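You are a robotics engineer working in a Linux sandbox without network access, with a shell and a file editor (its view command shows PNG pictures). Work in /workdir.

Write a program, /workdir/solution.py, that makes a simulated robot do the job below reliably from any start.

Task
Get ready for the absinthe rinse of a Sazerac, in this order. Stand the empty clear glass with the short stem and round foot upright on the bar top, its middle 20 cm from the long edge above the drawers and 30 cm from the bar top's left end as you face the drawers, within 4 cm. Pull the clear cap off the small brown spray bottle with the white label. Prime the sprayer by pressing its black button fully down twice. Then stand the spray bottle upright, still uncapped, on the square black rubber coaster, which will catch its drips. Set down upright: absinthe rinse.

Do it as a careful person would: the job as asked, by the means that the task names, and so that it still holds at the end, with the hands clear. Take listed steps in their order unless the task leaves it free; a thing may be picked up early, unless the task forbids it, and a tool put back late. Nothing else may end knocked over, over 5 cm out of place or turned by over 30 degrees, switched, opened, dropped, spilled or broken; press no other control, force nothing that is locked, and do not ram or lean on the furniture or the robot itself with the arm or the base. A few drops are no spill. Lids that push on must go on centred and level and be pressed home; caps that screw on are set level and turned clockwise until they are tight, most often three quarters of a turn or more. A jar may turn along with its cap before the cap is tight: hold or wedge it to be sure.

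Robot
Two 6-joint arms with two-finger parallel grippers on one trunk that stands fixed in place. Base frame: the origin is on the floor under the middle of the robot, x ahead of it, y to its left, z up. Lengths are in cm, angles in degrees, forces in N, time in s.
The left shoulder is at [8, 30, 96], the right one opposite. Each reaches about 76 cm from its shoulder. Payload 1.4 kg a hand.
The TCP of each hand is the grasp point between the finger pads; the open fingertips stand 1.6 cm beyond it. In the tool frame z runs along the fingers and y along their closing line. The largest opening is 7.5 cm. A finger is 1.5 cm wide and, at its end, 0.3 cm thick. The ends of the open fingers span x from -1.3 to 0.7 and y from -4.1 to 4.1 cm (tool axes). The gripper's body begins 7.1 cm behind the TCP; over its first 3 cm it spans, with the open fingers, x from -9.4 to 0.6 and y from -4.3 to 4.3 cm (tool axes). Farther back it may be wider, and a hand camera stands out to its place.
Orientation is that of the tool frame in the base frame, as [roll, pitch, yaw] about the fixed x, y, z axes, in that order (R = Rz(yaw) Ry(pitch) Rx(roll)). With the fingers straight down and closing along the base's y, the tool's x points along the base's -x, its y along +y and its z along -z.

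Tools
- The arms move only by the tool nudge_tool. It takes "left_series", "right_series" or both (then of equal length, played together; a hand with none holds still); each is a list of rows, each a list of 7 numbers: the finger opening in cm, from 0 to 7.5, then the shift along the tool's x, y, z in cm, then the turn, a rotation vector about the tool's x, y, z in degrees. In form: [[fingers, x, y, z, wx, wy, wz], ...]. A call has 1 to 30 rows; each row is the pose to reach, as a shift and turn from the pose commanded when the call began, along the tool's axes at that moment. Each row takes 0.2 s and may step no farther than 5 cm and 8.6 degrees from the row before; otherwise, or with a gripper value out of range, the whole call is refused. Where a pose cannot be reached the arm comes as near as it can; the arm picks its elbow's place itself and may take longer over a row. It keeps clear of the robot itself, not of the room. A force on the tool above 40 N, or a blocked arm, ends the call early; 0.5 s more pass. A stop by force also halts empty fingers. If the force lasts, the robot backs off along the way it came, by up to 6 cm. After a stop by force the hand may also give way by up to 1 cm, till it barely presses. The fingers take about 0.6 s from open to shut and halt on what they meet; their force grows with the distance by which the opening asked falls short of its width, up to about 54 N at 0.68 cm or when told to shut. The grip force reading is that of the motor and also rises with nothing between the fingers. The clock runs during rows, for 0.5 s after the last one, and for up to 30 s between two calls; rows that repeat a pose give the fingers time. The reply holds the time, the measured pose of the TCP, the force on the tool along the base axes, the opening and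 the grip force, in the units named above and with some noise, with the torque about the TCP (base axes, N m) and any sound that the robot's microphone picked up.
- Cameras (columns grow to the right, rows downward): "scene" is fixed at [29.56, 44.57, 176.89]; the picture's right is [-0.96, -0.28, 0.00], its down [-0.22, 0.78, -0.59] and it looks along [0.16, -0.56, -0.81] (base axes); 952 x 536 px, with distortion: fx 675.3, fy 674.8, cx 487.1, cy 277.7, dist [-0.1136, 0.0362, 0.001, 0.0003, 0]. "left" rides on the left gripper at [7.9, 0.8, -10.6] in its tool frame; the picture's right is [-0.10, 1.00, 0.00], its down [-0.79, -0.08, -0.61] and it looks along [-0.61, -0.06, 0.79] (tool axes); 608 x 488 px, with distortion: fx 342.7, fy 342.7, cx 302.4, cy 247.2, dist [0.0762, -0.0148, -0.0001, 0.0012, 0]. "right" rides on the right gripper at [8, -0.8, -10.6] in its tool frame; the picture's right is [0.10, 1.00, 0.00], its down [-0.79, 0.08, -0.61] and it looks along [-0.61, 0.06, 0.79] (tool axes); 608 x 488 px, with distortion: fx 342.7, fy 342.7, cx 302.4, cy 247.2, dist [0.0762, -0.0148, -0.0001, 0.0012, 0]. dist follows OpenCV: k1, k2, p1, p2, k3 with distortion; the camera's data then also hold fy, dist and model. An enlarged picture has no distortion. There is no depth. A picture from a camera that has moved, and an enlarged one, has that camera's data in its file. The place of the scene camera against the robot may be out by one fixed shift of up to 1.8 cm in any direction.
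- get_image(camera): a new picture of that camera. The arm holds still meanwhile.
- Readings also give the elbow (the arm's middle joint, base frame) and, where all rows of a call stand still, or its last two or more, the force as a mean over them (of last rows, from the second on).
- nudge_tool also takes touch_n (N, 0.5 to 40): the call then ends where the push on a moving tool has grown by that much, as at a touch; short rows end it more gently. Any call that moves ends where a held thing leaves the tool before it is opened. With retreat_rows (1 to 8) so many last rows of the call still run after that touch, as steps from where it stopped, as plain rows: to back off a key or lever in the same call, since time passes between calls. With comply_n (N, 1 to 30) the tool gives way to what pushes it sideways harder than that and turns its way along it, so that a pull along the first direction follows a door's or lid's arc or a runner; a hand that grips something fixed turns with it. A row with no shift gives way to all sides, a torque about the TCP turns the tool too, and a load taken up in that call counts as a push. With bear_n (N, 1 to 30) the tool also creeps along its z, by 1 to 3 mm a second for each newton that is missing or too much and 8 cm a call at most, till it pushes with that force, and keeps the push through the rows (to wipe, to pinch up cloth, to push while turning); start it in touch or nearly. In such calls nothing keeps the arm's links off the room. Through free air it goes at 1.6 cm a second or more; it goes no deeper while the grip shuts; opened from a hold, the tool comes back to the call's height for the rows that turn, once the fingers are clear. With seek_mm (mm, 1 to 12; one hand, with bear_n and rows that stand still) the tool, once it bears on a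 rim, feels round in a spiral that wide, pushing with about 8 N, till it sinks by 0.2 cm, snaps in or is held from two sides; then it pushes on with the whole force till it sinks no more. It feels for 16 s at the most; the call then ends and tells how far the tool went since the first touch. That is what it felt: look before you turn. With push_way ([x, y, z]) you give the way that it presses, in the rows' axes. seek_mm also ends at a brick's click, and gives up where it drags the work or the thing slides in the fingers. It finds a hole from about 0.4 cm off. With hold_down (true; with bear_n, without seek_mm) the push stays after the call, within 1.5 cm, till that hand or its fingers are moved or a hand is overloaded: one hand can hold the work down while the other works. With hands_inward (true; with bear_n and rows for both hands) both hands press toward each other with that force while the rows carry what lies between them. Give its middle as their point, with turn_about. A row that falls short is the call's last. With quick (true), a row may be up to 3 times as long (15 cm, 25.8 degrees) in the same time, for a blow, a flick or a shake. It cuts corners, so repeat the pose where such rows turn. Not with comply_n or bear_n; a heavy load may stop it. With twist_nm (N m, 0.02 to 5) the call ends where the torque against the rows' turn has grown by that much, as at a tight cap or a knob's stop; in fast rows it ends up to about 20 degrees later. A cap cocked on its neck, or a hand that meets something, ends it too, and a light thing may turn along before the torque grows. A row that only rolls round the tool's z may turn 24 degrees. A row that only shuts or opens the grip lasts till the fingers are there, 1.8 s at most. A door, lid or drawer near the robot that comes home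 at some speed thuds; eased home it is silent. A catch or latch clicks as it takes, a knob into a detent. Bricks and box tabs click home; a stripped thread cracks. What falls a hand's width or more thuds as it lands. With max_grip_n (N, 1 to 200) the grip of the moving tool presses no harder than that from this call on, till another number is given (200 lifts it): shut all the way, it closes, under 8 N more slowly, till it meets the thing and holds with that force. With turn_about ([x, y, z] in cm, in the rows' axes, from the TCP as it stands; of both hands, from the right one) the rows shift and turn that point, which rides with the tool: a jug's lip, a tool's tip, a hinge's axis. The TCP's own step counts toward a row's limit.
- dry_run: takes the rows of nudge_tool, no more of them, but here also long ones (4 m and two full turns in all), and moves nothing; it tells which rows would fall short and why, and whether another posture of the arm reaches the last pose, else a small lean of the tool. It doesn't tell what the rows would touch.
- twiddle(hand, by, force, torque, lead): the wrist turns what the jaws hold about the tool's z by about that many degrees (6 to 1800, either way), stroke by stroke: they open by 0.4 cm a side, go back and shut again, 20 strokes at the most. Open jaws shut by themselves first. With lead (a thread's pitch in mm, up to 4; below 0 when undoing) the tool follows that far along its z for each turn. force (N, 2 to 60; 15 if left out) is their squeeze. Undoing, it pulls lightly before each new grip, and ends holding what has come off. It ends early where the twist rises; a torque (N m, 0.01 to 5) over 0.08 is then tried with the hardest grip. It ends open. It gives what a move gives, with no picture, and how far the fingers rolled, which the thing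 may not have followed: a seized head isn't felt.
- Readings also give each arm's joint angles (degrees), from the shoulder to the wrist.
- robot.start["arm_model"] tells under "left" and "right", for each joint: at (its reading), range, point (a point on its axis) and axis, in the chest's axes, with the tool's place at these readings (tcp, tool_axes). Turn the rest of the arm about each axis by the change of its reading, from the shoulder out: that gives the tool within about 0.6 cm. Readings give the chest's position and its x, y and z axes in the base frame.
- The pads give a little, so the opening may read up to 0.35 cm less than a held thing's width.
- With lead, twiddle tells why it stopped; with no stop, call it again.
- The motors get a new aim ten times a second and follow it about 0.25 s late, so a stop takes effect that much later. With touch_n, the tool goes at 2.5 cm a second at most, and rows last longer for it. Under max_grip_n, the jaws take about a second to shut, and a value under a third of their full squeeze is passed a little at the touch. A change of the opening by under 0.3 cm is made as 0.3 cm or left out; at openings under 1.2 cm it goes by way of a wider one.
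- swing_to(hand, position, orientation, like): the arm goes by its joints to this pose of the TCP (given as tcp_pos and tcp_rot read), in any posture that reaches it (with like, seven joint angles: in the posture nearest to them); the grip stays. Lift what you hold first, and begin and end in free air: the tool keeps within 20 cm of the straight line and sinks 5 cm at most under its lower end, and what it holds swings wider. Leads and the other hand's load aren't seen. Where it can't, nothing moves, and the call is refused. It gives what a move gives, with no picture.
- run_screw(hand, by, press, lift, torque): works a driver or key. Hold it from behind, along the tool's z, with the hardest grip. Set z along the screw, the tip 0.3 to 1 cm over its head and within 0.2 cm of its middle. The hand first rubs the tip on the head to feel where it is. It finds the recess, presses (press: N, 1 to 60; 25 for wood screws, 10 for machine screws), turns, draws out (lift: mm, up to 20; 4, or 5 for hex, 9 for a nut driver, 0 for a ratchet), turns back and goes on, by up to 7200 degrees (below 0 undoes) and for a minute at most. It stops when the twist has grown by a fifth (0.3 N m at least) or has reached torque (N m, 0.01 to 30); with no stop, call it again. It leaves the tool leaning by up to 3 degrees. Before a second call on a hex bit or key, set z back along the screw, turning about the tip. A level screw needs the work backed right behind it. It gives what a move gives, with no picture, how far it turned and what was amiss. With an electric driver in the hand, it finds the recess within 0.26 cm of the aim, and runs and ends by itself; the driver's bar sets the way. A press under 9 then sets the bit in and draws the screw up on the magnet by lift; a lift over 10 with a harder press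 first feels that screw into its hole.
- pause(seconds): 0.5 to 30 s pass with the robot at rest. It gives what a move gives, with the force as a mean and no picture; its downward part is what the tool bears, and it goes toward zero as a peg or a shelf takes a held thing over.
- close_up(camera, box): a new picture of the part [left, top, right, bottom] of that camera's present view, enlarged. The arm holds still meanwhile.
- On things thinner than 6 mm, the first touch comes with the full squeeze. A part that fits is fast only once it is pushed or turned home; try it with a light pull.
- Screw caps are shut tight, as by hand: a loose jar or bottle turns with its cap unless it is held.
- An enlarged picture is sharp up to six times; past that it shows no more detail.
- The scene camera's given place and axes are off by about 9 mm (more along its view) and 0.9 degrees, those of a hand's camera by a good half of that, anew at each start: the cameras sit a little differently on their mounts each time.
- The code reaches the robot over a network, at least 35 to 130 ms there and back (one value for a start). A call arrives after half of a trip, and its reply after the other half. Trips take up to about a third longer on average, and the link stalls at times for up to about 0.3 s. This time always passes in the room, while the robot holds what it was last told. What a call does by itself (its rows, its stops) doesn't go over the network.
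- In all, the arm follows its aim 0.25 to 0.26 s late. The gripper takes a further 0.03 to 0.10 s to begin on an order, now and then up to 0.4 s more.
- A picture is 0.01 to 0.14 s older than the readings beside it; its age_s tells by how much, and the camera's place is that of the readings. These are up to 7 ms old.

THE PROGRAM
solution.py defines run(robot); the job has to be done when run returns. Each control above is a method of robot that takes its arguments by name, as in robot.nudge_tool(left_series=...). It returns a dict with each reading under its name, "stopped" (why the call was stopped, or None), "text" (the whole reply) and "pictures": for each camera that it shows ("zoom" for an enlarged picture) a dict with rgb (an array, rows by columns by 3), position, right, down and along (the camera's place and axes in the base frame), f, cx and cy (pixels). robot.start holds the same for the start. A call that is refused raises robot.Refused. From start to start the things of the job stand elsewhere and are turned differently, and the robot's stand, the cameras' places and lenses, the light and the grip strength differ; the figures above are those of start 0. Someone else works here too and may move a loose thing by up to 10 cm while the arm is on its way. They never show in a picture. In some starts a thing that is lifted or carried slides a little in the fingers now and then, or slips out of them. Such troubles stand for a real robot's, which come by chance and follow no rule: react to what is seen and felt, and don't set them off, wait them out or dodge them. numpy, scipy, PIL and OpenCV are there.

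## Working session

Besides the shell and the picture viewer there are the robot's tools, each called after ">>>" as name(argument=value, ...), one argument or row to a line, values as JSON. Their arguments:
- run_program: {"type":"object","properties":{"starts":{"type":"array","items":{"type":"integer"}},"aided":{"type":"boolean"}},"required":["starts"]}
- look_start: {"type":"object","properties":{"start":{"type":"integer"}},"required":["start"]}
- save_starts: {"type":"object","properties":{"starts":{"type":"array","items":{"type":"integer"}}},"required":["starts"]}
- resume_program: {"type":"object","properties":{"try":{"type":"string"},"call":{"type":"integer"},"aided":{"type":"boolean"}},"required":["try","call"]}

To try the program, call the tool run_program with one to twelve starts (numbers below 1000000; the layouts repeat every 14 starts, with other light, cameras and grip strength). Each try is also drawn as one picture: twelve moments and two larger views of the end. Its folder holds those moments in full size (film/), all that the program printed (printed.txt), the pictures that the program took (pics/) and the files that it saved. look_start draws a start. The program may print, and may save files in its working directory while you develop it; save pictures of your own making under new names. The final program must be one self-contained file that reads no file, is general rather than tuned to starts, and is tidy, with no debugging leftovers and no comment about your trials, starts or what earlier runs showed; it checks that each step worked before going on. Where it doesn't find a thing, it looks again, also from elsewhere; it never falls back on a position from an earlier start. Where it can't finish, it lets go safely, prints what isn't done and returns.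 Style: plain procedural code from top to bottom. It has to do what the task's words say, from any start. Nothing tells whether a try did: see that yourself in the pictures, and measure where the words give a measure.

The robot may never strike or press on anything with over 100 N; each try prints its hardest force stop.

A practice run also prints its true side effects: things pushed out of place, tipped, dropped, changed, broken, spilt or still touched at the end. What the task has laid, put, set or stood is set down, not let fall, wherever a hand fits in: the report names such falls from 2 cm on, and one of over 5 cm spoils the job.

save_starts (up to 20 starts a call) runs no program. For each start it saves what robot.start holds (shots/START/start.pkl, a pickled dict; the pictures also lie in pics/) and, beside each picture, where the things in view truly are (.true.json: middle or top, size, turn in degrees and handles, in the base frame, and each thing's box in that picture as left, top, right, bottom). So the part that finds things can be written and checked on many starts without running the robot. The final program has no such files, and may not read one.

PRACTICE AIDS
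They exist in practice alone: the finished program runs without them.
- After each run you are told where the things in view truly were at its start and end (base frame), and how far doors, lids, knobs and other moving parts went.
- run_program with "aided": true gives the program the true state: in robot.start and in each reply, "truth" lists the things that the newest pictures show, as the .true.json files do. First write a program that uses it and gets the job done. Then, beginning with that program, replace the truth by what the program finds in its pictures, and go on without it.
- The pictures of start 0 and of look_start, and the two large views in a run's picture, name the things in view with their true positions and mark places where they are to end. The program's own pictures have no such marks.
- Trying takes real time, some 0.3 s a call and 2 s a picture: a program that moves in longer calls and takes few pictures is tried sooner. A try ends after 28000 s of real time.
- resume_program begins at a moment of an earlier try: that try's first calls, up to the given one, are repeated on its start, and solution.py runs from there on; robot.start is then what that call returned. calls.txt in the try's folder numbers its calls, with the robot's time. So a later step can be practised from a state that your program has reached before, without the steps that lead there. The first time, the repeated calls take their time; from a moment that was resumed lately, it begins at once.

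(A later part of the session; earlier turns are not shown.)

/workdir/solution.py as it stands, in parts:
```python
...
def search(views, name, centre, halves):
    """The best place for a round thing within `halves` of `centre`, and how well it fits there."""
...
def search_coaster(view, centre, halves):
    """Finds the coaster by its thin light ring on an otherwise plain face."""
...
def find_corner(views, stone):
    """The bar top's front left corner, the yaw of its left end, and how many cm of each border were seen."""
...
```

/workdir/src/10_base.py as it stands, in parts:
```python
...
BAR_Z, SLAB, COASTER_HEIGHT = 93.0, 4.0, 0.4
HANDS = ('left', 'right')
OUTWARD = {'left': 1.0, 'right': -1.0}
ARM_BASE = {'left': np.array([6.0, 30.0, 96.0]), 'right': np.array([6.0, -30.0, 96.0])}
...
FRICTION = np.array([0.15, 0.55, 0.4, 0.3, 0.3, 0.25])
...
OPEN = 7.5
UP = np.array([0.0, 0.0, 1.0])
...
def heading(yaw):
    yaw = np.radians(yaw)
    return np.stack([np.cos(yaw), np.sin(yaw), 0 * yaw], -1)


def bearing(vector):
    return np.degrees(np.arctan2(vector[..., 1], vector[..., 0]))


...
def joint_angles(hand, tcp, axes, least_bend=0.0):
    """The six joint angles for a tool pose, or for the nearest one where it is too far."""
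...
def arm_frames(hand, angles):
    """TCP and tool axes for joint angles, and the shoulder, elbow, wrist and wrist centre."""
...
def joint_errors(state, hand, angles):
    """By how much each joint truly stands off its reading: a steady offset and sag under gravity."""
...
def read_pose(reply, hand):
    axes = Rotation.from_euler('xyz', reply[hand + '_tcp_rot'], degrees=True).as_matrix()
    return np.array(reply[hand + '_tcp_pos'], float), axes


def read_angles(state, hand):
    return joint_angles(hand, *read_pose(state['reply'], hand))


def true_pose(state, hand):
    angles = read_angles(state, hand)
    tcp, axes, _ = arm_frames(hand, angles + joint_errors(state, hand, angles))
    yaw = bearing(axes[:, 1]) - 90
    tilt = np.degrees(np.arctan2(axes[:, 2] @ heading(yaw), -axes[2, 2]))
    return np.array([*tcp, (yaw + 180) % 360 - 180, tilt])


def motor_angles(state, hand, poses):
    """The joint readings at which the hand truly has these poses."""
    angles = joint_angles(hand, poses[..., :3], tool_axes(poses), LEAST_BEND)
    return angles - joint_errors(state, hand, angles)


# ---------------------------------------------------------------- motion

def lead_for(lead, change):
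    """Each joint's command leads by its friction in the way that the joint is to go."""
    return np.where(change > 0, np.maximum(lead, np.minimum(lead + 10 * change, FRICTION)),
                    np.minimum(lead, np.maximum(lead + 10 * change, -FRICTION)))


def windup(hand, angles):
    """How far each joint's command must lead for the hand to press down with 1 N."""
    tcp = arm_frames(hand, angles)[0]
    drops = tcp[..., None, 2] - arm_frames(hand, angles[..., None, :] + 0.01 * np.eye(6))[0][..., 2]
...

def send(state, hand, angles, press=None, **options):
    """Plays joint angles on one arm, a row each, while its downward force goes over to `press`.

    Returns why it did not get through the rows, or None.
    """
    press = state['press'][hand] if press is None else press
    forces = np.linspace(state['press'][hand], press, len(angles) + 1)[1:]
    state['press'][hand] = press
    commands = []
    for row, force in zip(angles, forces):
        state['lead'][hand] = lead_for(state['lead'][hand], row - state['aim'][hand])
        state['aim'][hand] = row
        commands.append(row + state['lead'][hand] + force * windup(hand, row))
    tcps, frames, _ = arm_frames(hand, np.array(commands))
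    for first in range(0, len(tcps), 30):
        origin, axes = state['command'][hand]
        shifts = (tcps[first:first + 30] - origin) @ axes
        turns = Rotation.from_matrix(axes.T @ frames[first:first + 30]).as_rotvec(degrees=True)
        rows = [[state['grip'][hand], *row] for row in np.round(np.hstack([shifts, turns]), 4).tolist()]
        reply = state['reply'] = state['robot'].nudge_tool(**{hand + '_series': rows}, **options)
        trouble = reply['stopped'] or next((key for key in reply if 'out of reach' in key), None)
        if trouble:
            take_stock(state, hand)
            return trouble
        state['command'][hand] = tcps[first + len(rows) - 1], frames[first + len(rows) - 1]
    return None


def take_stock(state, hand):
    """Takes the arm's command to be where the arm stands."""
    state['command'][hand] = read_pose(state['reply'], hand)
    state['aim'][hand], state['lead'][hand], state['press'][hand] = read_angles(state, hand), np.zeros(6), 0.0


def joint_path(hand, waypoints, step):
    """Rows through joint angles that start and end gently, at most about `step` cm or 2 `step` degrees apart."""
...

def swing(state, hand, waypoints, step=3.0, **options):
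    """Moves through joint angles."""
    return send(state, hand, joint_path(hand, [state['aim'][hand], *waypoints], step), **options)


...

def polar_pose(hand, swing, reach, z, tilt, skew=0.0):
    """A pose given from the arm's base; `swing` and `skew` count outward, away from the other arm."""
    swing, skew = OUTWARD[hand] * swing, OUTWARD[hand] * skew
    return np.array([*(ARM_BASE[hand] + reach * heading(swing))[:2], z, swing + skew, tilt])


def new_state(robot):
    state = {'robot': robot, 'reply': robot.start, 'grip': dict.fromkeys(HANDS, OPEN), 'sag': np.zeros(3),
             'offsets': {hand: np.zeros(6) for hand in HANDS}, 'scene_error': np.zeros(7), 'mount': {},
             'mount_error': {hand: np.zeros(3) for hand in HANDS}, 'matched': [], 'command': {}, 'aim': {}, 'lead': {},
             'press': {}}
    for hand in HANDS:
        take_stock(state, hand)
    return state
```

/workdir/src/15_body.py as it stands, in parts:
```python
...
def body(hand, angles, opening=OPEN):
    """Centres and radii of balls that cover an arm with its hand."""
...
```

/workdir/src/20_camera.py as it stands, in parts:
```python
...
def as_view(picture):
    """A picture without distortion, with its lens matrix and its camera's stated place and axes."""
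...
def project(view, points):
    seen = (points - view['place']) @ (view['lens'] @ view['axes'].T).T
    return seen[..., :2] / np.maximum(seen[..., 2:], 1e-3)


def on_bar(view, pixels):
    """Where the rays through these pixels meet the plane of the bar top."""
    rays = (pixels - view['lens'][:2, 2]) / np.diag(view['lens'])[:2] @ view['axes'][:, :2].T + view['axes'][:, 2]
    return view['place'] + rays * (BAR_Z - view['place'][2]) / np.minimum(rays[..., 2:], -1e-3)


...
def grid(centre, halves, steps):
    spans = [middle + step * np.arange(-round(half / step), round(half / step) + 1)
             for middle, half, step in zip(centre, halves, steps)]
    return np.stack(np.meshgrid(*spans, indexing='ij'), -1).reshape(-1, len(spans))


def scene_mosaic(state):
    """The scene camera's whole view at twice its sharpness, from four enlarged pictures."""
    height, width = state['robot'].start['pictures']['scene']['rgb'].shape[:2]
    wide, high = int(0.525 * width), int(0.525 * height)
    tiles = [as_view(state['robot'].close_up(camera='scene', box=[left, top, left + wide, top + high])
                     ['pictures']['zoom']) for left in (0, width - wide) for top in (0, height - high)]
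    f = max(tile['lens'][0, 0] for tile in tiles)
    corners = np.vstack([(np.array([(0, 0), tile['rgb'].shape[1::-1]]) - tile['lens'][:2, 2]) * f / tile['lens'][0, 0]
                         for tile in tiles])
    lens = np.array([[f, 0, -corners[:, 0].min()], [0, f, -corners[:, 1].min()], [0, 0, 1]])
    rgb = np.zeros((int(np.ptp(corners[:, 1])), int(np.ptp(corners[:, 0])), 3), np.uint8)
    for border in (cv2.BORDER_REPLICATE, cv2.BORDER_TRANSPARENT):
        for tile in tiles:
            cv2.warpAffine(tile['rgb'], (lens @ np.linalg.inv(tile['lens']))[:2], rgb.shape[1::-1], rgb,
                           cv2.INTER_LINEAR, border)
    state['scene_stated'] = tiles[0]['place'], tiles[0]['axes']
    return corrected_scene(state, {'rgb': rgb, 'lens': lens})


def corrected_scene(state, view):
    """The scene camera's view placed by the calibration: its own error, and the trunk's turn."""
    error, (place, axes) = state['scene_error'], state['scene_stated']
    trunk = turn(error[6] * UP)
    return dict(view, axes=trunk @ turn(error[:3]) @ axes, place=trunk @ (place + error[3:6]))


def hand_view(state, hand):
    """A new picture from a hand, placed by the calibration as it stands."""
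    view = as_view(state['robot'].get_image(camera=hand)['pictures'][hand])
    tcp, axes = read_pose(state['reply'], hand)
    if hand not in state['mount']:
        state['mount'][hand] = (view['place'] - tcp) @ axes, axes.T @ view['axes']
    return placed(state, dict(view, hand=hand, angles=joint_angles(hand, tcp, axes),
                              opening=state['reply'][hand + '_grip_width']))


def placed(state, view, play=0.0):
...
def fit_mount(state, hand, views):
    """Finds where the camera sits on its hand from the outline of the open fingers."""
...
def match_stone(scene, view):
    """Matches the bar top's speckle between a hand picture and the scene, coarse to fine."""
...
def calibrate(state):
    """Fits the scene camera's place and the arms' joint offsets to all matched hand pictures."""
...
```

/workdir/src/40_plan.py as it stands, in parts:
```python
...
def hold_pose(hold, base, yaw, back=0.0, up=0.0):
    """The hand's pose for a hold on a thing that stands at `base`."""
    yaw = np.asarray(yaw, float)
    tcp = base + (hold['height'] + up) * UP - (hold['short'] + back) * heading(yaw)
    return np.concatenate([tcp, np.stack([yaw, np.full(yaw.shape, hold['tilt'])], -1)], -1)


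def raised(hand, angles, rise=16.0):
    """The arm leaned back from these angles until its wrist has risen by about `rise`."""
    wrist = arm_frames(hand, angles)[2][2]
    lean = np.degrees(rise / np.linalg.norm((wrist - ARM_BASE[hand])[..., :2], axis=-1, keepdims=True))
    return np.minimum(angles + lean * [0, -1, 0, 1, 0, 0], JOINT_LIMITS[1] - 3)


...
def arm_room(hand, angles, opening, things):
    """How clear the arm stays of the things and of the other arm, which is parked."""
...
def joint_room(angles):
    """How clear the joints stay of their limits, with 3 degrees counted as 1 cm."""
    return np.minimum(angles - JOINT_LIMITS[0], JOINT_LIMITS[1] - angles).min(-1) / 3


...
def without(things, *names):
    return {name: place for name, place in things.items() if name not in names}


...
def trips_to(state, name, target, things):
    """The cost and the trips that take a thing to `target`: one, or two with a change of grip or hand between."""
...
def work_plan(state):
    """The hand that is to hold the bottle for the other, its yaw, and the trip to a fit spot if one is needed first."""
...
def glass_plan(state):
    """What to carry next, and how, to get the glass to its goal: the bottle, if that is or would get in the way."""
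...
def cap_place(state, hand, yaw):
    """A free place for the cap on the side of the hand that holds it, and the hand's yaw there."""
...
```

```bash
cd /workdir && python - <<'E'
s=open('src/10_base.py').read()
s=s.replace('''# ---------------------------------------------------------------- motion
''','''# ---------------------------------------------------------------- motion

def ask(state, control, **arguments):
    """Calls one of the robot's controls, and keeps its newest readings and what it heard."""
    reply = getattr(state['robot'], control)(**arguments)
    state['heard'] += str(reply.get('heard', ''))
    if 'left_tcp_pos' in reply:
        state['reply'] = reply
    return reply

''')
s=s.replace("reply = state['reply'] = state['robot'].nudge_tool(**{hand + '_series': rows}, **options)","reply = ask(state, 'nudge_tool', **{hand + '_series': rows})")
s=s.replace("def send(state, hand, angles, press=None, **options):","def send(state, hand, angles, press=None):")
s=s.replace('''    """Plays joint angles on one arm, a row each, while its downward force goes over to `press`.

    Returns why it did not get through the rows, or None.
    """''','''    """Plays joint angles on one arm, a row each, while its downward force goes over to `press`."""''')
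s=s.replace('''            take_stock(state, hand)
            return trouble
''','''            take_stock(state, hand)
            raise InterruptedError(f'the {hand} arm stopped: {trouble}')
''').replace('''frames[first + len(rows) - 1]
    return None
''','''frames[first + len(rows) - 1]
''')
a=s.index("def swing("); b=s.index("def polar_pose")
s=s[:a]+'''def swing(state, hand, waypoints, step=3.5, press=None):
    """Moves through joint angles."""
    send(state, hand, joint_path(hand, [state['aim'][hand], *waypoints], step), press)


def move(state, hand, poses, step=1.0):
    """Moves through poses; those that follow each other are joined by straight lines."""
    poses = np.array(poses, float)
    fine = [np.linspace(a, b, 4, endpoint=False) for a, b in zip(poses, poses[1:])]
    swing(state, hand, motor_angles(state, hand, np.vstack(fine + [poses[-1]])), step)


def settle(state, hand, tolerance=0.12):
    """The soft joints stop short of their aim: lets the command lead further until the hand is there."""
    aim = state['aim'][hand]
    for _ in range(4):
        if np.linalg.norm(arm_frames(hand, aim)[0] - read_pose(state['reply'], hand)[0]) < tolerance:
            return
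        lead, error = state['lead'][hand], np.clip(aim - read_angles(state, hand), -0.6, 0.6)
        lead = np.where(error > 0, np.maximum(lead + error, lead_for(lead, error)),
                        np.minimum(lead + error, lead_for(lead, error)))
        state['lead'][hand] = np.clip(lead, -FRICTION - 0.8, FRICTION + 0.8)
        send(state, hand, [aim])


def bear(state, hand, force, rate=2.0):
    """Presses down with `force` N, or pulls up below zero, where the hand is aimed; `rate` N a row."""
    count = int(abs(force - state['press'][hand]) / rate) + 1
    send(state, hand, [state['aim'][hand]] * count, force)


def relax(state, hand):
    """Brings the command back to where the arm stands, so that the hand pushes on nothing."""
    if abs(state['press'][hand]) > 3:
        bear(state, hand, np.copysign(3, state['press'][hand]))
    state['aim'][hand], state['lead'][hand] = read_angles(state, hand), np.zeros(6)
    send(state, hand, [state['aim'][hand]] * 2, 0.0)


def set_grip(state, hand, opening, force=30):
    state['grip'][hand] = float(opening)
    rows = [[float(opening), 0, 0, 0, 0, 0, 0]] * 3
    if ask(state, 'nudge_tool', **{hand + '_series': rows}, max_grip_n=force)['stopped']:
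        take_stock(state, hand)
    return grip_width(state, hand)


def grip_width(state, hand):
    return state['reply'][hand + '_grip_width']


'''+s[b:]
s=s.replace("""             'press': {}}""","""             'press': {}, 'heard': '', 'at': {}, 'presses': 0}""")
open('src/10_base.py','w').write(s)
s=open('src/20_camera.py').read()
a=s.index("def scene_mosaic"); b=s.index("    f = max(tile")
s=s[:a]+'''def enlarged(state, box):
    return as_view(ask(state, 'close_up', camera='scene', box=box)['pictures']['zoom'])


def scene_mosaic(state):
    """The scene camera's whole view at twice its sharpness, from four enlarged pictures."""
    height, width = state['robot'].start['pictures']['scene']['rgb'].shape[:2]
    wide, high = int(0.525 * width), int(0.525 * height)
    tiles = [enlarged(state, [left, top, left + wide, top + high])
             for left in (0, width - wide) for top in (0, height - high)]
'''+s[b:]
s=s.replace('''def hand_view(state, hand):''','''def scene_view(state, places, margin):
    """A new picture from the scene camera, enlarged to these places with `margin` cm around them."""
    whole = corrected_scene(state, as_view(state['robot'].start['pictures']['scene']))
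    corners = np.array(places)[:, None] + grid((0, 0, 6), (margin, margin, 6), (margin, margin, 6))
    pixels, size = project(whole, corners.reshape(-1, 3)), np.array(whole['rgb'].shape[1::-1])
    half = min((np.ptp(pixels, axis=0) / size).max(), 1) * size / 2
    middle = np.clip((pixels.min(0) + pixels.max(0)) / 2, half, size - half)
    return corrected_scene(state, enlarged(state, [int(side) for side in (*middle - half, *middle + half)]))


def hand_view(state, hand):''')
s=s.replace("view = as_view(state['robot'].get_image(camera=hand)['pictures'][hand])","view = as_view(ask(state, 'get_image', camera=hand)['pictures'][hand])")
s=s.replace("""angles=joint_angles(hand, tcp, axes),
                              opening=state['reply'][hand + '_grip_width']))""","""angles=joint_angles(hand, tcp, axes)))""")
open('src/20_camera.py','w').write(s)
E
cat > src/50_look.py <<'E'


# ---------------------------------------------------------------- keeping track of things

SURVEY = ((30, 34, 110, 22, 0), (-5, 38, 110, 27, 0), (-42, 41, 110, 30, 0), (-25, 47, 113, 48, -30))
THINGS = ('glass', 'bottle', 'coaster')
SURE = {'glass': 0.42, 'bottle': 0.55, 'coaster': 0.4}
LIKELY = {'glass': 0.28, 'bottle': 0.4, 'coaster': 0.25}
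MOVED = 1.8


def park(state, hand):
    swing(state, hand, [PARKED[hand]])


def tour(state, hand):
    """Pictures of the bar top from one hand, from several sides."""
    set_grip(state, hand, OPEN)
    views = []
    for pose in SURVEY:
        move(state, hand, [polar_pose(hand, *pose)], 3.5)
        views.append(hand_view(state, hand))
    park(state, hand)
    return views


def survey(state):
    """Calibrates cameras and arms against the bar top, and measures out the glass's place."""
    for hand in HANDS:
        park(state, hand)
    state['scene'] = scene_mosaic(state)
    views = []
    for hand in HANDS:
        own = tour(state, hand)
        fit_mount(state, hand, own)
        pairs = [match_stone(state['scene'], placed(state, view)) for view in own]
        if all(each is None for each in pairs):
            raise RuntimeError(f'the {hand} hand camera does not recognise the bar top')
        state['matched'] += [dict(view, pairs=each) for view, each in zip(own, pairs) if each is not None]
        views += own
    calibrate(state)
    stone = np.vstack([on_bar(state['scene'], view['pairs'][:, 2:]) for view in state['matched']])
    corner, yaw, seen = find_corner([state['scene']] + [placed(state, view) for view in views], stone)
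    if seen < 15:
        raise RuntimeError('the corner of the bar top was not found')
    state['corner'], state['bar_yaw'] = corner, yaw
    state['goal'] = corner + 20 * heading(yaw) - 30 * heading(yaw + 90)


def hidden(state, view, point):
    """Whether an arm stands between the camera and the point."""
    ray = (point - view['place']) / np.linalg.norm(point - view['place'])
    for hand in set(HANDS) - {view.get('hand')}:
        angles = read_angles(state, hand)
        centres, radii = body(hand, angles + joint_errors(state, hand, angles))
        if (np.linalg.norm(np.cross(centres - view['place'], ray), axis=1) < radii).any():
            return True
    return False


def find(state, view, name, near=True):
    """Notes where the view shows a thing, near its last place or anywhere within reach; tells whether it does."""
    last = state['at'].get(name)
    centre, halves = (last, (12, 12, 0)) if near else (np.array([state['corner'][0] + 24, 0, BAR_Z]), (22, 58, 0))
    place, score = search_coaster(view, centre, halves) if name == 'coaster' else search([view], name, centre, halves)
    stayed = last is not None and np.linalg.norm(place - last) < MOVED
    found = score > (LIKELY if stayed else SURE)[name] and (stayed or not hidden(state, view, place + 3 * UP))
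    if found:
        state['at'][name] = place
    return found


def lookout(state, hand, place):
    """A picture of a place from a parked hand that rises to look over."""
    swing_angle = OUTWARD[hand] * bearing(place - ARM_BASE[hand])
    move(state, hand, [polar_pose(hand, swing_angle, 24, 116, 38)], 3.5)
    view = hand_view(state, hand)
    park(state, hand)
    return view


def look(state, names=THINGS):
    """With both arms parked, finds the things afresh: from the scene camera, else from the hands."""
    missing = list(names)
    if state['at']:
        view = scene_view(state, [state['at'][name] for name in names], 12)
        missing = [name for name in missing if not find(state, view, name)]
        for hand in HANDS:
            missing = [name for name in missing if not find(state, lookout(state, hand, state['at'][name]), name)]
    for hand in (None, *HANDS):
        if missing:
            for view in tour(state, hand) if hand else [scene_mosaic(state)]:
                missing = [name for name in missing if not find(state, view, name, near=False)]
    return missing


def unmoved(state, hand, name):
    """While one arm is out, looks whether all things still stand where they were seen; at `name` most closely."""
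    before = dict(state['at'])
    view = scene_view(state, [before[each] for each in THINGS], 12)
    found = {each: find(state, view, each) for each in THINGS}
    if not found[name]:
        find(state, lookout(state, OTHER[hand], before[name]), name)
    return all(np.linalg.norm(state['at'][each] - before[each]) < MOVED for each in THINGS)


def sight(state, hand, name, expected, halves=(2.4, 2.4, 1.2)):
    """Where the foot of a thing close before the hand is, as that hand reckons; None if it is not there."""
    base, score = search([hand_view(state, hand)], name, expected, halves)
    return base if score > LIKELY[name] else None
E
cat > src/60_job.py <<'E'


# ---------------------------------------------------------------- handling things

WEIGHT = {'glass': 2.0, 'bottle': 1.0, 'cap': 0.0}
GRIP_WIDTHS = {'glass': (6.0, 7.35), 'bottle': (3.3, 4.2), 'cap': (1.5, 2.1)}


def holds(state, hand, name):
    least, most = GRIP_WIDTHS[name]
    return least < grip_width(state, hand) < most


def come_in(state, hand, name, hold, yaw, watch=True):
    """Comes down beside a thing and goes in to the hold by sight; returns where the hand sees the thing's foot."""
    base = state['at'][name]
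    set_grip(state, hand, hold['opening'])
    clear = motor_angles(state, hand, hold_pose(hold, base, yaw, hold['stand_off'], HOVER))
    swing(state, hand, [raised(hand, clear)])
    if watch and not unmoved(state, hand, name):
        park(state, hand)
        raise InterruptedError('something has been moved')
    state['low'][hand] = hold
    swing(state, hand, [clear], 1.5)
    for back in (hold['stand_off'] / 2.5, 0.0):
        base = sight(state, hand, name, base)
        if base is None:
            raise InterruptedError(f'the {name} is not before the hand')
        move(state, hand, [true_pose(state, hand), hold_pose(hold, base, yaw, back)], 0.8)
        settle(state, hand)
    return base


def back_out(state, hand):
    """Backs a hand away from the thing that it was at, as far as there is room, and parks it."""
    hold = state['low'][hand]
    if hold:
        here = true_pose(state, hand)
        backs = np.linspace(hold['stand_off'], 0, 5)[:, None]
        poses = here + np.hstack([HOVER * UP - backs * heading(here[3]), 0 * backs, 0 * backs])
        others = {name: place for name, place in state['at'].items() if np.linalg.norm((place - here[:3])[:2]) > 3}
        angles = motor_angles(state, hand, poses)
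        room = np.minimum(arm_room(hand, angles, grip_width(state, hand), others), joint_room(angles) + 0.3)
        move(state, hand, [here, poses[np.minimum(room, 0.3).argmax()]], 0.8)
        swing(state, hand, [raised(hand, state['aim'][hand])], 2.0)
        state['low'][hand] = None
    park(state, hand)


def take(state, hand, name, hold, yaw, force):
    """Grips a thing; returns where the hand sees its foot."""
    base = come_in(state, hand, name, hold, yaw)
    set_grip(state, hand, 0, force)
    if not holds(state, hand, name):
        raise InterruptedError(f'the {name} is not between the fingers')
    return base


def set_down(state, hand, name, drop):
    """Lowers a held thing by `drop` and on until it stands, and lets go of it."""
    here = true_pose(state, hand)
    move(state, hand, [here, here - [0, 0, drop - 0.3, 0, 0]], 0.5)
    bear(state, hand, 2.5, 0.7)
    let_go(state, hand)


def let_go(state, hand):
    relax(state, hand)
    set_grip(state, hand, max(state['low'][hand]['opening'], min(grip_width(state, hand) + 1.5, OPEN)))


def carry(state, name, route):
    """Picks a thing up, carries it low over the bar top along the route, and sets it down."""
    hand, hold = route['hand'], route['hold']
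    base = take(state, hand, name, hold, route['yaws'][0], 30)
    floor = base[2] - BAR_Z
    poses = hold_pose(hold, np.vstack([base - floor * UP, route['bases'][1:]]), route['yaws'], up=floor + CARRY)
    for _ in range(2):
        poses[1:-1] = (poses[:-2] + 2 * poses[1:-1] + poses[2:]) / 4
    state['carried'][hand] = name
    bear(state, hand, -WEIGHT[name], 1.0)
    move(state, hand, [true_pose(state, hand), poses[0]], 0.6)
    seen = sight(state, hand, name, base + CARRY * UP)
    move(state, hand, poses, 1.2)
    settle(state, hand, 0.3)
    seen = sight(state, hand, name, route['bases'][-1] + (floor + CARRY) * UP)
    set_down(state, hand, name, CARRY if seen is None else seen[2] - BAR_Z - floor)
    state['carried'][hand], state['at'][name] = None, route['bases'][-1]
    back_out(state, hand)


def pull_cap(state, holder, yaw):
    """While the holder bears the bottle down on the bar top, the other hand pulls the cap off and stands it aside."""
    hand = OTHER[holder]
    place, place_yaw = cap_place(state, hand, yaw)
    base = come_in(state, hand, 'bottle', CAP_HOLD, yaw, watch=False)
    set_grip(state, hand, 0, 30)
    if not holds(state, hand, 'cap'):
        raise InterruptedError('the cap is not between the fingers')
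    height = true_pose(state, hand)[2]
    for force in range(4, int(-CAP_HOLD['load']) + 1, 2):
        bear(state, holder, force + 3)
        bear(state, hand, -force)
        if true_pose(state, hand)[2] - height > 2.2 + 0.08 * force:
            break
    else:
        raise InterruptedError('the cap does not come off')
    free = motor_angles(state, hand, hold_pose(CAP_HOLD, base, yaw, 3, 3.5))
    send(state, hand, np.linspace(state['aim'][hand], free, force // 2 + 3)[1:], 0.0)
    state['uncapped'] = holds(state, hand, 'cap') or 'pop' in state['heard']
    bear(state, holder, 5)
    if not holds(state, hand, 'cap'):
        raise InterruptedError('the fingers lost the cap')
    floor = base[2] - BAR_Z
    above = motor_angles(state, hand, hold_pose(CAP_DOWN_HOLD, place, place_yaw, up=floor + 1.5))
    state['carried'][hand] = 'cap'
    swing(state, hand, [raised(hand, above, 12), above], 2.0)
    settle(state, hand, 0.3)
    set_down(state, hand, 'cap', 1.5)
    state['carried'][hand], state['at']['cap'] = None, place
    back_out(state, hand)


def prime(state, hand, yaw):
    """Presses the button with the flat underside of the shut fingers, harder until it clicks and then home."""
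    come_in(state, hand, 'bottle', BUTTON_HOLD, yaw, watch=False)
    while state['presses'] < 2:
        clicks = state['heard'].count('click')
        for force in range(4, int(BUTTON_HOLD['load']) + 1, 2):
            bear(state, hand, force)
            if state['heard'].count('click') > clicks:
                state['presses'] += 1
                bear(state, hand, min(1.35 * force + 4, BUTTON_HOLD['load']), 1.5)
                hand_view(state, hand)
                break
        bear(state, hand, 0)
        settle(state, hand, 0.25)
        if state['heard'].count('click') == clicks:
            raise InterruptedError('the button did not click')
    back_out(state, hand)


def stand_clear(state):
    """After any trouble: sets down what is carried, lets go and parks both hands."""
    for hand in sorted(HANDS, key=lambda each: state['low'][each] is BODY_HOLD):
        name = state['carried'][hand]
        if name and holds(state, hand, name):
            set_down(state, hand, name, 1.0)
        elif state['low'][hand]:
            let_go(state, hand)
        state['carried'][hand] = None
        back_out(state, hand)


# ---------------------------------------------------------------- the job

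def off_by(state, name, place):
    return np.linalg.norm((state['at'][name] - place)[:2])


def to_do(state):
    """The steps that are not done yet, in their order."""
    steps = {'stand the glass in its place': off_by(state, 'glass', state['goal']) > 1.5,
             'pull the cap off': not state['uncapped'],
             'press the button twice': state['presses'] < 2,
             'stand the bottle on the coaster': off_by(state, 'bottle', state['at']['coaster']) > 1.6}
    return [step for step, is_open in steps.items() if is_open]


def do_next(state):
    if off_by(state, 'glass', state['goal']) > 1.5:
        carry(state, *glass_plan(state))
    elif state['presses'] < 2:
        holder, yaw, route = work_plan(state)
        if route:
            carry(state, 'bottle', route)
            return
        take(state, holder, 'bottle', BODY_HOLD, yaw, 45)
        bear(state, holder, 6)
        if not state['uncapped']:
            pull_cap(state, holder, yaw + 180)
        prime(state, OTHER[holder], yaw + 180)
        let_go(state, holder)
        back_out(state, holder)
    else:
        trips = trips_to(state, 'bottle', state['at']['coaster'], without(state['at'], 'bottle'))[1]
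        if not trips:
            raise RuntimeError('the bottle cannot be carried to the coaster')
        carry(state, 'bottle', trips[0])


def run(robot):
    state = new_state(robot)
    state.update(low=dict.fromkeys(HANDS), carried=dict.fromkeys(HANDS), uncapped=False)
    survey(state)
    for _ in range(12):
        missing = look(state)
        if missing:
            raise RuntimeError(f'not found: {missing}')
        if not to_do(state):
            print('Done.')
            return
        try:
            do_next(state)
        except InterruptedError as trouble:
            print(trouble)
            stand_clear(state)
E
cat > dev/rec.py <<'E'


# ---- development recorder
import pickle as _pk, time as _tm, traceback as _tb, builtins as _bi
class _Rec:
    def __init__(s, robot):
        s._r = robot; s.start = robot.start; s.Refused = robot.Refused; s.log = []; s.t = 0; s.pics = 0
    def __getattr__(s, name):
        def call(**kw):
            r = getattr(s._r, name)(**kw); s.t = r.get('time_s', s.t)
            q = {k: v for k, v in r.items() if k not in ('pictures', 'text')}
            q['pictures'] = {c: dict({k: v for k, v in p.items() if k != 'rgb'}) for c, p in r['pictures'].items()}
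            s.log.append((name, kw, q))
            odd = {k: v for k, v in r.items() if 'out of reach' in k or k == 'heard' or k == 'stopped' and v}
            if odd: print('   !!', odd, r['text'][:300] if r.get('stopped') else '')
            return r
        return call
_run = run
_lines, _G = [], {'searches': []}
def print(*a):
    _lines.append('%d %.0fs ' % (len(_G['rec'].log), _G['rec'].t) + ' '.join(str(x) for x in a))
def _wrap(name, before=None, after=None):
    f = globals()[name]
    def g(*a, **k):
        if before: print(name, before(*a, **k))
        r = f(*a, **k)
        if after:
            t = after(r, *a, **k)
            if t is not None: print('  ' + name, t)
        return r
    globals()[name] = g
def _arm(S, h):
    r = S['reply']; return '%s err %s at %s F %s w %s' % (h[0], read_pose(r, h)[0] - arm_frames(h, S['aim'][h])[0], true_pose(S, h).round(1), r[h + '_contact_force'], r[h + '_grip_width'])
def _searched(r, v, name, c, hv):
    _G['searches'].append((len(_G['rec'].log), name, np.array(c), hv, r, {k: x for k, x in v.items() if k != 'rgb' and k != 'pairs'}))
    return '%s %s %s d %s s %.2f' % (v.get('hand', 'scene'), name, r[0].round(1), r[0] - np.array(c), r[1]) + (' tool %s' % ((r[0] - v['tcp']) @ v['tool']) if hv[2] else '')
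_wrap('new_state', after=lambda r, *a: _G.update(S=r))
_wrap('calibrate', after=lambda r, S: '%d %.2f %s' % (len(S['matched']), r, S['scene_error']))
_wrap('find_corner', after=lambda r, *a: r)
_wrap('search', after=lambda r, vs, name, c, hv, *a: _searched(r, vs[0], name, c, hv))
_wrap('search_coaster', after=lambda r, v, c, hv: _searched(r, v, 'coaster', c, hv))
_wrap('carry', before=lambda S, n, t: '%s %s t%d %s y%d -> %s y%d' % (n, t['hand'], t['hold']['tilt'], t['bases'][0, :2], t['yaws'][0], t['bases'][-1, :2], t['yaws'][-1]))
_wrap('come_in', before=lambda S, h, n, hold, y, **k: '%s %s t%d y%d' % (h, n, hold['tilt'], y), after=lambda r, S, h, *a, **k: _arm(S, h))
_wrap('set_grip', after=lambda r, S, h, o, *a: '%s %s' % (o, _arm(S, h)) if S.get('low', {}).get(h) else None)
_wrap('bear', after=lambda r, S, h, f, *a: '%.1f %s' % (f, _arm(S, h)))
_wrap('move', after=lambda r, S, h, *a: _arm(S, h) if S.get('low', {}).get(h) else None)
_wrap('stand_clear', before=lambda S: '')
_wrap('look', before=lambda S, *a: '')
def run(robot):
    rec = _G['rec'] = _Rec(robot); t0 = _tm.process_time()
    np.set_printoptions(suppress=True, precision=2, linewidth=200)
    try:
        _run(rec)
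    except Exception:
        _lines.append(_tb.format_exc()); _bi.print(_tb.format_exc()[-400:])
    _pk.dump(dict(start={k: v for k, v in robot.start.items()}, log=rec.log, searches=_G['searches']), open('log.pkl', 'wb'))
    _pk.dump({k: v for k, v in _G['S'].items() if k not in ('robot', 'scene', 'matched', 'reply')}, open('state.pkl', 'wb'))
    open('log.txt', 'w').write('\n'.join(_lines) + '\ncpu %.0f\n' % (_tm.process_time() - t0))
    _bi.print(_lines[-1][-150:])
E
cat > build.sh <<'E'
#!/bin/bash
# usage: build.sh [final]   (dev build has the recorder appended)
if [ "$1" = final ]; then cat src/*.py > solution.py; else cat src/*.py "$@" dev/rec.py > solution.py; fi
python -c "import ast;ast.parse(open('solution.py').read())"
E
./build.sh; wc -l src/*.py
```

```text
  249 src/10_base.py
   22 src/15_body.py
  236 src/20_camera.py
  125 src/30_find.py
  213 src/40_plan.py
  110 src/50_look.py
  207 src/60_job.py
 1162 total
```

>>> run_program(
  starts=[36,35],
)

```text
start 36: the program ran to its end; ended at 433 s after 230 calls; force stops 0; side effects: none; picture: runs/009_start36/film.png
truly, at the start (base frame, cm): footed glass middle [63.5, 3.7, 98.8], turned -40.0 degrees; bar top top [69.8, 0.0, 93.0], turned -90.0 degrees; absinthe atomiser middle [68.2, 14.5, 98.2], turned 124.0 degrees; atomiser button middle [68.2, 14.5, 104.3], slid to -0.0 (shut 0.0, open 0.4); rubber coaster middle [44.9, 2.0, 93.2], turned -11.0 degrees; top left bar cupboard drawer middle [57.1, 30.0, 77.7], slid to 0.0 (shut 0.0, open 45.5); right bar cupboard drawer middle [57.1, -30.0, 77.7], slid to 0.0 (shut 0.0, open 45.5)
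truly, at the end (base frame, cm): footed glass middle [68.3, 4.7, 98.8], turned -38.0 degrees; bar top top [69.8, 0.0, 93.0], turned -90.0 degrees; absinthe atomiser middle [37.2, -8.9, 98.3], turned 106.0 degrees; atomiser button middle [37.2, -8.9, 104.3], slid to -0.0 (shut 0.0, open 0.4); rubber coaster middle [44.9, 2.0, 93.2], turned -11.0 degrees; atomiser cap middle [37.2, -8.9, 104.1], turned 106.0 degrees
truly, parts that move: atomiser button slides from 0 (shut) to 4 (open) mm: -0 at the start, -0 to -0 on the way, -0 at the end; top left bar cupboard drawer slides from 0 (shut) to 455 (open) mm: 0 at the start, 0 to 0 on the way, 0 at the end; right bar cupboard drawer slides from 0 (shut) to 455 (open) mm: 0 at the start, 0 to 0 on the way, 0 at the end; second left bar cupboard drawer slides from 0 (shut) to 455 (open) mm: 0 at the start, 0 to 0 on the way, 0 at the end
227 426s   move l err [ 0.    0.07 -0.25] at [ 55.3   8.7 100.7 -22.8  65.3] F [3.9, -1.0, 0.1] w 7.51

start 35: the program ran to its end; ended at 298 s after 154 calls; force stops 0; side effects: atomiser is still touched; picture: runs/009_start35/film.png
truly, at the start (base frame, cm): footed glass middle [66.5, -11.0, 98.8], turned 172.0 degrees; bar top top [74.8, -15.0, 93.0], turned -90.0 degrees; absinthe atomiser middle [53.3, -1.0, 98.2], turned 172.0 degrees; atomiser button middle [53.3, -1.0, 104.3], slid to -0.0 (shut 0.0, open 0.4); rubber coaster middle [49.7, -15.9, 93.2], turned -117.0 degrees; atomiser cap middle [53.3, -1.0, 104.1], turned 172.0 degrees; top left bar cupboard drawer middle [62.1, 15.0, 77.7], slid to 0.0 (shut 0.0, open 45.5)
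truly, at the end (base frame, cm): footed glass middle [57.7, 16.6, 98.8], turned 170.0 degrees; bar top top [74.8, -15.0, 93.0], turned -90.0 degrees; absinthe atomiser middle [45.7, -0.2, 98.3], turned 168.0 degrees; atomiser button middle [45.7, -0.2, 104.3], slid to -0.0 (shut 0.0, open 0.4); rubber coaster middle [49.7, -15.9, 93.2], turned -117.0 degrees; atomiser cap middle [45.7, -0.2, 104.1], turned 168.0 degrees
truly, parts that move: atomiser button slides from 0 (shut) to 4 (open) mm: -0 at the start, -0 to -0 on the way, -0 at the end; top left bar cupboard drawer slides from 0 (shut) to 455 (open) mm: 0 at the start, 0 to 0 on the way, 0 at the end; right bar cupboard drawer slides from 0 (shut) to 455 (open) mm: 0 at the start, 0 to 0 on the way, 0 at the end
py", line 187, in swing
    send(state, hand, joint_path(hand, [state['aim'][hand], *waypoints], step), press)
    ~~~~^^^^^^^^^^^^^^^^^^^^^^^^^^^^^^^^^^^^^^^^^^^^^^^^^^^^^^^^^^^^^^^^^^^^^^^^^^^^^^
  File "solution.py", line 161, in send
    raise InterruptedError(f'the {hand} arm stopped: {trouble}')
InterruptedError: the left arm stopped: left hand out of reach, approached as far as the arm can

terruptedError(f'the {hand} arm stopped: {trouble}')
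InterruptedError: the left arm stopped: left hand out of reach, approached as far as the arm can
```

```bash
cd /workdir && cut -c1-200 runs/009_start35/log.txt | head -120
```

```text
26 36s   calibrate 7 0.14 [ 0.3  -0.02 -0.21 -0.11  1.58 -1.34 -0.73]
26 36s   find_corner (array([37.68, 46.01, 93.  ]), np.float64(-0.6), np.float64(66.58614625502378))
26 36s look 
30 36s   search scene glass [ 66.4 -11.5  93. ] d [  4.71 -11.48   0.  ] s 0.53
30 36s   search scene bottle [53.3 -1.4 93. ] d [-8.34 -1.42  0.  ] s 0.86
30 36s   search_coaster scene coaster [ 49.6 -16.2  93. ] d [-12.1 -16.2   0. ] s 0.70
30 36s carry glass right t65 [ 66.39 -11.48] y27 -> [57.37 15.8 ] y21
30 36s come_in right glass t65 y27
33 50s   search scene glass [ 66.4 -11.5  93. ] d [0.03 0.   0.  ] s 0.54
33 50s   search scene bottle [53.3 -1.4 93. ] d [0.   0.03 0.  ] s 0.61
33 50s   search_coaster scene coaster [ 49.6 -16.2  93. ] d [0. 0. 0.] s 0.70
35 54s   search right glass [ 63.3 -11.2  92.5] d [-3.05  0.3  -0.49] s 0.26 tool [4.16 1.42 7.99]
35 54s the glass is not before the hand
35 54s stand_clear 
38 58s   set_grip 7.5 r err [ 0.02 -0.07  0.02] at [ 59.2 -15.1  99.7  27.5  65.1] F [1.7, -0.7, 1.4] w 7.5
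39 61s   move r err [-0.01  0.05 -0.03] at [ 52.9 -18.3 100.3  27.7  64.8] F [3.6, 1.4, 0.5] w 7.5
41 67s look 
42 67s   search scene glass [ 66.4 -11.5  93. ] d [0.   0.03 0.  ] s 0.53
42 67s   search scene bottle [53.3 -1.4 93. ] d [ 0.   -0.06  0.  ] s 0.84
42 67s   search_coaster scene coaster [ 49.6 -16.2  93. ] d [0. 0. 0.] s 0.70
42 67s carry glass right t65 [ 66.42 -11.45] y27 -> [57.37 15.8 ] y21
42 67s come_in right glass t65 y27
45 75s   search scene glass [ 66.4 -11.5  93. ] d [0. 0. 0.] s 0.53
45 75s   search scene bottle [53.3 -1.4 93. ] d [0.   0.03 0.  ] s 0.57
45 75s   search_coaster scene coaster [ 49.6 -16.2  93. ] d [0. 0. 0.] s 0.70
47 79s   search right glass [ 63.8 -11.1  92.2] d [-2.64  0.37 -0.76] s 0.27 tool [4.34 1.46 8.41]
47 79s the glass is not before the hand
47 79s stand_clear 
50 83s   set_grip 7.5 r err [ 0.02 -0.07  0.02] at [ 59.3 -15.1  99.7  27.2  65.2] F [1.3, 1.2, 1.2] w 7.5
51 85s   move r err [ 0.    0.1  -0.21] at [ 53.1 -18.2 100.1  27.2  64.8] F [4.8, 1.4, 1.1] w 7.5
53 92s look 
54 92s   search scene glass [ 66.4 -11.5  93. ] d [0. 0. 0.] s 0.52
54 92s   search scene bottle [53.3 -1.4 93. ] d [ 0.   -0.03  0.  ] s 0.84
54 92s   search_coaster scene coaster [ 49.6 -16.2  93. ] d [0. 0. 0.] s 0.70
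54 92s carry glass right t65 [ 66.42 -11.45] y27 -> [57.37 15.8 ] y21
54 92s come_in right glass t65 y27
57 100s   search scene glass [ 66.4 -11.5  93. ] d [0. 0. 0.] s 0.52
57 100s   search scene bottle [53.3 -1.4 93. ] d [0.   0.06 0.  ] s 0.60
57 100s   search_coaster scene coaster [ 49.6 -16.2  93. ] d [0. 0. 0.] s 0.71
59 104s   search right glass [ 63.3 -11.3  92.4] d [-3.08  0.15 -0.64] s 0.26 tool [4.28 1.37 7.83]
59 104s the glass is not before the hand
59 104s stand_clear 
62 107s   set_grip 7.5 r err [ 0.   -0.06  0.  ] at [ 59.3 -15.   99.6  27.3  64.9] F [-2.0, 0.2, -0.2] w 7.5
63 110s   move r err [-0.02  0.01 -0.22] at [ 53.  -18.2 100.   27.5  64.8] F [5.5, 0.8, 0.9] w 7.5
65 116s look 
66 116s   search scene glass [ 66.4 -11.5  93. ] d [0. 0. 0.] s 0.52
66 116s   search scene bottle [53.3 -1.4 93. ] d [ 0.   -0.06  0.  ] s 0.84
66 116s   search_coaster scene coaster [ 49.6 -16.2  93. ] d [0. 0. 0.] s 0.70
66 116s carry glass right t65 [ 66.42 -11.45] y27 -> [57.37 15.8 ] y21
66 116s come_in right glass t65 y27
69 124s   search scene glass [ 66.4 -11.5  93. ] d [0. 0. 0.] s 0.52
69 124s   search scene bottle [53.3 -1.4 93. ] d [0.   0.06 0.  ] s 0.63
69 124s   search_coaster scene coaster [ 49.6 -16.2  93. ] d [0. 0. 0.] s 0.70
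71 128s   search right glass [ 63.5 -11.3  92.4] d [-2.97  0.16 -0.65] s 0.28 tool [4.1  1.46 7.97]
71 128s the glass is not before the hand
71 128s stand_clear 
74 132s   set_grip 7.5 r err [-0.01 -0.07  0.02] at [ 59.3 -15.1  99.5  27.1  64.7] F [-0.3, -0.7, -0.4] w 7.5
75 135s   move r err [ 0.04  0.08 -0.14] at [ 53.1 -18.2 100.   27.3  64.4] F [3.5, 2.0, -0.7] w 7.5
77 141s look 
78 141s   search scene glass [ 66.4 -11.5  93. ] d [0. 0. 0.] s 0.52
78 141s   search scene bottle [53.3 -1.4 93. ] d [ 0.   -0.06  0.  ] s 0.85
78 141s   search_coaster scene coaster [ 49.6 -16.2  93. ] d [0. 0. 0.] s 0.70
78 141s carry glass right t65 [ 66.42 -11.45] y27 -> [57.37 15.8 ] y21
78 141s come_in right glass t65 y27
81 150s   search scene glass [ 66.4 -11.5  93. ] d [0. 0. 0.] s 0.52
81 150s   search scene bottle [53.3 -1.4 93. ] d [0.   0.06 0.  ] s 0.57
81 150s   search_coaster scene coaster [ 49.6 -16.2  93. ] d [0. 0. 0.] s 0.70
83 154s   search right glass [ 64.1 -11.   92.3] d [-2.31  0.46 -0.73] s 0.28 tool [3.98 1.54 8.54]
84 156s   move r err [ 0.11 -0.05 -0.12] at [ 60.9 -12.7  98.3  27.   64.7] F [-4.9, -2.4, -0.8] w 7.5
89 159s   search right glass [ 66.  -11.4  93.2] d [ 1.91 -0.4   0.89] s 0.37 tool [ 2.82 -1.3   6.92]
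90 162s   move r err [-0.13 -0.04 -0.  ] at [ 65.1 -11.8  99.3  27.   65.2] F [-10.1, -2.4, -1.0] w 7.5
92 164s   come_in r err [ 0.05  0.05 -0.04] at [ 65.3 -11.7  99.2  26.8  65.1] F [8.3, 2.4, 2.1] w 7.5
93 165s   set_grip 0 r err [ 0.01 -0.04 -0.15] at [ 65.2 -11.8  99.1  26.8  65. ] F [4.8, 1.4, 0.7] w 6.36
94 167s   bear -2.0 r err [ 0.05 -0.09 -0.01] at [ 65.3 -11.9  99.2  26.8  65.3] F [9.8, 3.6, -2.1] w 6.36
95 169s   move r err [-0.08  0.09 -0.74] at [ 65.1 -11.7 101.   27.3  64.4] F [-1.3, -0.9, -4.7] w 6.36
96 169s   search right glass [ 66.7 -10.9  95. ] d [ 0.64  0.46 -0.68] s 0.53 tool [ 4.7  -0.02  4.16]
98 182s   move r err [-0.13 -0.1   0.07] at [ 56.4  15.4 101.8  22.1  65.1] F [-9.5, -9.7, -5.5] w 6.36
99 182s   search right glass [57.8 16.  95.9] d [0.47 0.16 0.21] s 0.53 tool [ 4.75 -0.    3.92]
100 185s   move r err [0.11 0.19 0.12] at [56.5 15.6 99.5 22.4 65.5] F [6.9, 7.6, -0.3] w 6.36
101 187s   bear 2.5 r err [-0.1   0.09 -0.09] at [56.3 15.5 99.3 22.5 65.1] F [3.8, 4.0, 3.7] w 6.36
103 190s   set_grip 7.5 r err [-0.02 -0.03  0.07] at [56.3 15.4 99.4 22.3 65. ] F [2.8, 2.9, 2.0] w 7.48
104 194s   move r err [ 0.07  0.   -0.42] at [49.9 12.8 99.6 22.4 64.4] F [7.9, 9.1, 1.2] w 7.48
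106 201s look 
107 201s   search scene glass [57.9 16.2 93. ] d [0.52 0.43 0.  ] s 0.60
107 201s   search scene bottle [53.3 -1.4 93. ] d [ 0.   -0.06  0.  ] s 0.81
107 201s   search_coaster scene coaster [ 49.6 -16.2  93. ] d [0. 0. 0.] s 0.69
107 201s carry bottle left t67 [53.34 -1.45] y-33 -> [46.14 -1.03] y-37
107 201s come_in left bottle t67 y-33
110 207s   search scene glass [57.9 16.3 93. ] d [0.03 0.06 0.  ] s 0.56
110 207s   search scene bottle [53.3 -1.4 93. ] d [-0.03  0.    0.  ] s 0.82
110 207s   search_coaster scene coaster [ 49.6 -16.2  93. ] d [0. 0. 0.] s 0.69
112 211s   search left bottle [53.9 -1.7 93. ] d [ 0.56 -0.25  0.  ] s 0.81 tool [3.47 0.07 8.91]
113 214s   move l err [ 0.01  0.03 -0.04] at [ 51.6  -0.1  99.3 -33.6  66.7] F [-7.8, 5.5, -1.1] w 6.38
114 214s   search left bottle [53.8 -1.6 93. ] d [-0.15  0.06 -0.03] s 0.88 tool [ 4.73 -0.08  4.92]
115 216s   move l err [-0.08  0.06 -0.01] at [ 53.2  -1.2  99.3 -33.6  67.1] F [-5.0, 2.4, -0.3] w 6.38
115 216s   come_in l err [-0.08  0.06 -0.01] at [ 53.2  -1.2  99.3 -33.6  67.1] F [-5.0, 2.4, -0.3] w 6.38
116 218s   set_grip 0 l err [-0.03  0.    0.  ] at [ 53.2  -1.3  99.3 -33.5  67.1] F [-4.0, 2.6, 0.0] w 3.74
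117 219s   bear -1.0 l err [-0.08  0.01  0.06] at [ 53.2  -1.3  99.3 -33.5  66.9] F [-1.4, -0.1, -0.8] w 3.74
118 221s   move l err [ 0.03  0.09 -0.51] at [ 53.3  -1.2 101.3 -33.5  66.4] F [0.3, -0.4, -3.3] w 3.74
119 221s   search left bottle [53.7 -1.5 95. ] d [-0.09  0.09 -0.43] s 0.91 tool [ 5.5  -0.07  2.95]
120 224s   move l err [ 0.06  0.07 -0.32] at [ 45.7  -0.6 101.4 -37.4  66.5] F [5.1, -2.3, -0.5] w 3.74
122 224s   search left bottle [46.1 -1.1 95.4] d [-0.05 -0.04 -0.03] s 0.90 tool [ 5.47 -0.06  2.99]
123 227s   move l err [-0.1   0.13 -0.12] at [ 45.6  -0.5  99.4 -37.6  66.6] F [-0.1, -0.2, 1.6] w 3.74
124 228s   bear 2.5 l err [-0.14  0.1  -0.24] at [ 45.5  -0.6  99.2 -37.7  66.4] F [0.1, -0.2, 3.7] w 3.74
126 231s   set_grip 6.4 l err [0.12 0.1  0.1 ] at [ 45.6  -0.5  99.3 -37.5  66.6] F [-0.4, -0.7, 1.8] w 6.45
127 234s   move l err [0.05 0.02 0.08] at [ 41.3   2.9 100.  -37.4  66.9] F [3.3, -2.9, 0.0] w 6.45
129 240s look 
130 240s   search scene glass [57.9 16.3 93. ] d [-0.03 -0.03  0.  ] s 0.57
130 240s   search scene bottle [45.7 -0.5 93. ] d [-0.4   0.49  0.  ] s 0.91
130 240s   search_coaster scene coaster [ 49.6 -16.2  93. ] d [0. 0. 0.] s 0.69
130 240s come_in right bottle t67 y96
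133 247s   search scene glass [57.9 16.3 93. ] d [0. 0. 0.] s 0.60
133 247s   search scene bottle [45.7 -0.5 93. ] d [-0.03  0.    0.  ] s 0.91
133 247s   search_coaster scene coaster [ 49.6 -16.2  93. ] d [0. 0. 0.] s 0.70
135 251s   search right bottle [45.4  0.2 92.9] d [-0.37  0.72 -0.12] s 1.06 tool [3.92 0.54 9.24]
136 254s   move r err [ 0.05 -0.   -0.21] at [45.7 -2.6 99.  96.5 66.8] F [-0.2, -0.5, 0.3] w 6.53
138 255s   search right bottle [45.4  0.1 93. ] d [ 0.03 -0.09  0.15] s 1.05 tool [4.5  0.01 4.94]
139 257s   move r err [ 0.11 -0.08  0.47] at [45.6 -0.6 99.8 96.5 67.2] F [-6.6, -1.5, -1.4] w 6.53
142 260s   come_in r err [-0.01 -0.1  -0.01] at [45.5 -0.6 99.3 96.4 66.9] F [-2.0, -0.5, -1.6] w 6.53
143 262s   set_grip 0 r err [ 0.14 -0.05  0.32] at [45.6 -0.6 99.6 96.7 67. ] F [-3.1, -0.4, 0.3] w 3.74
```

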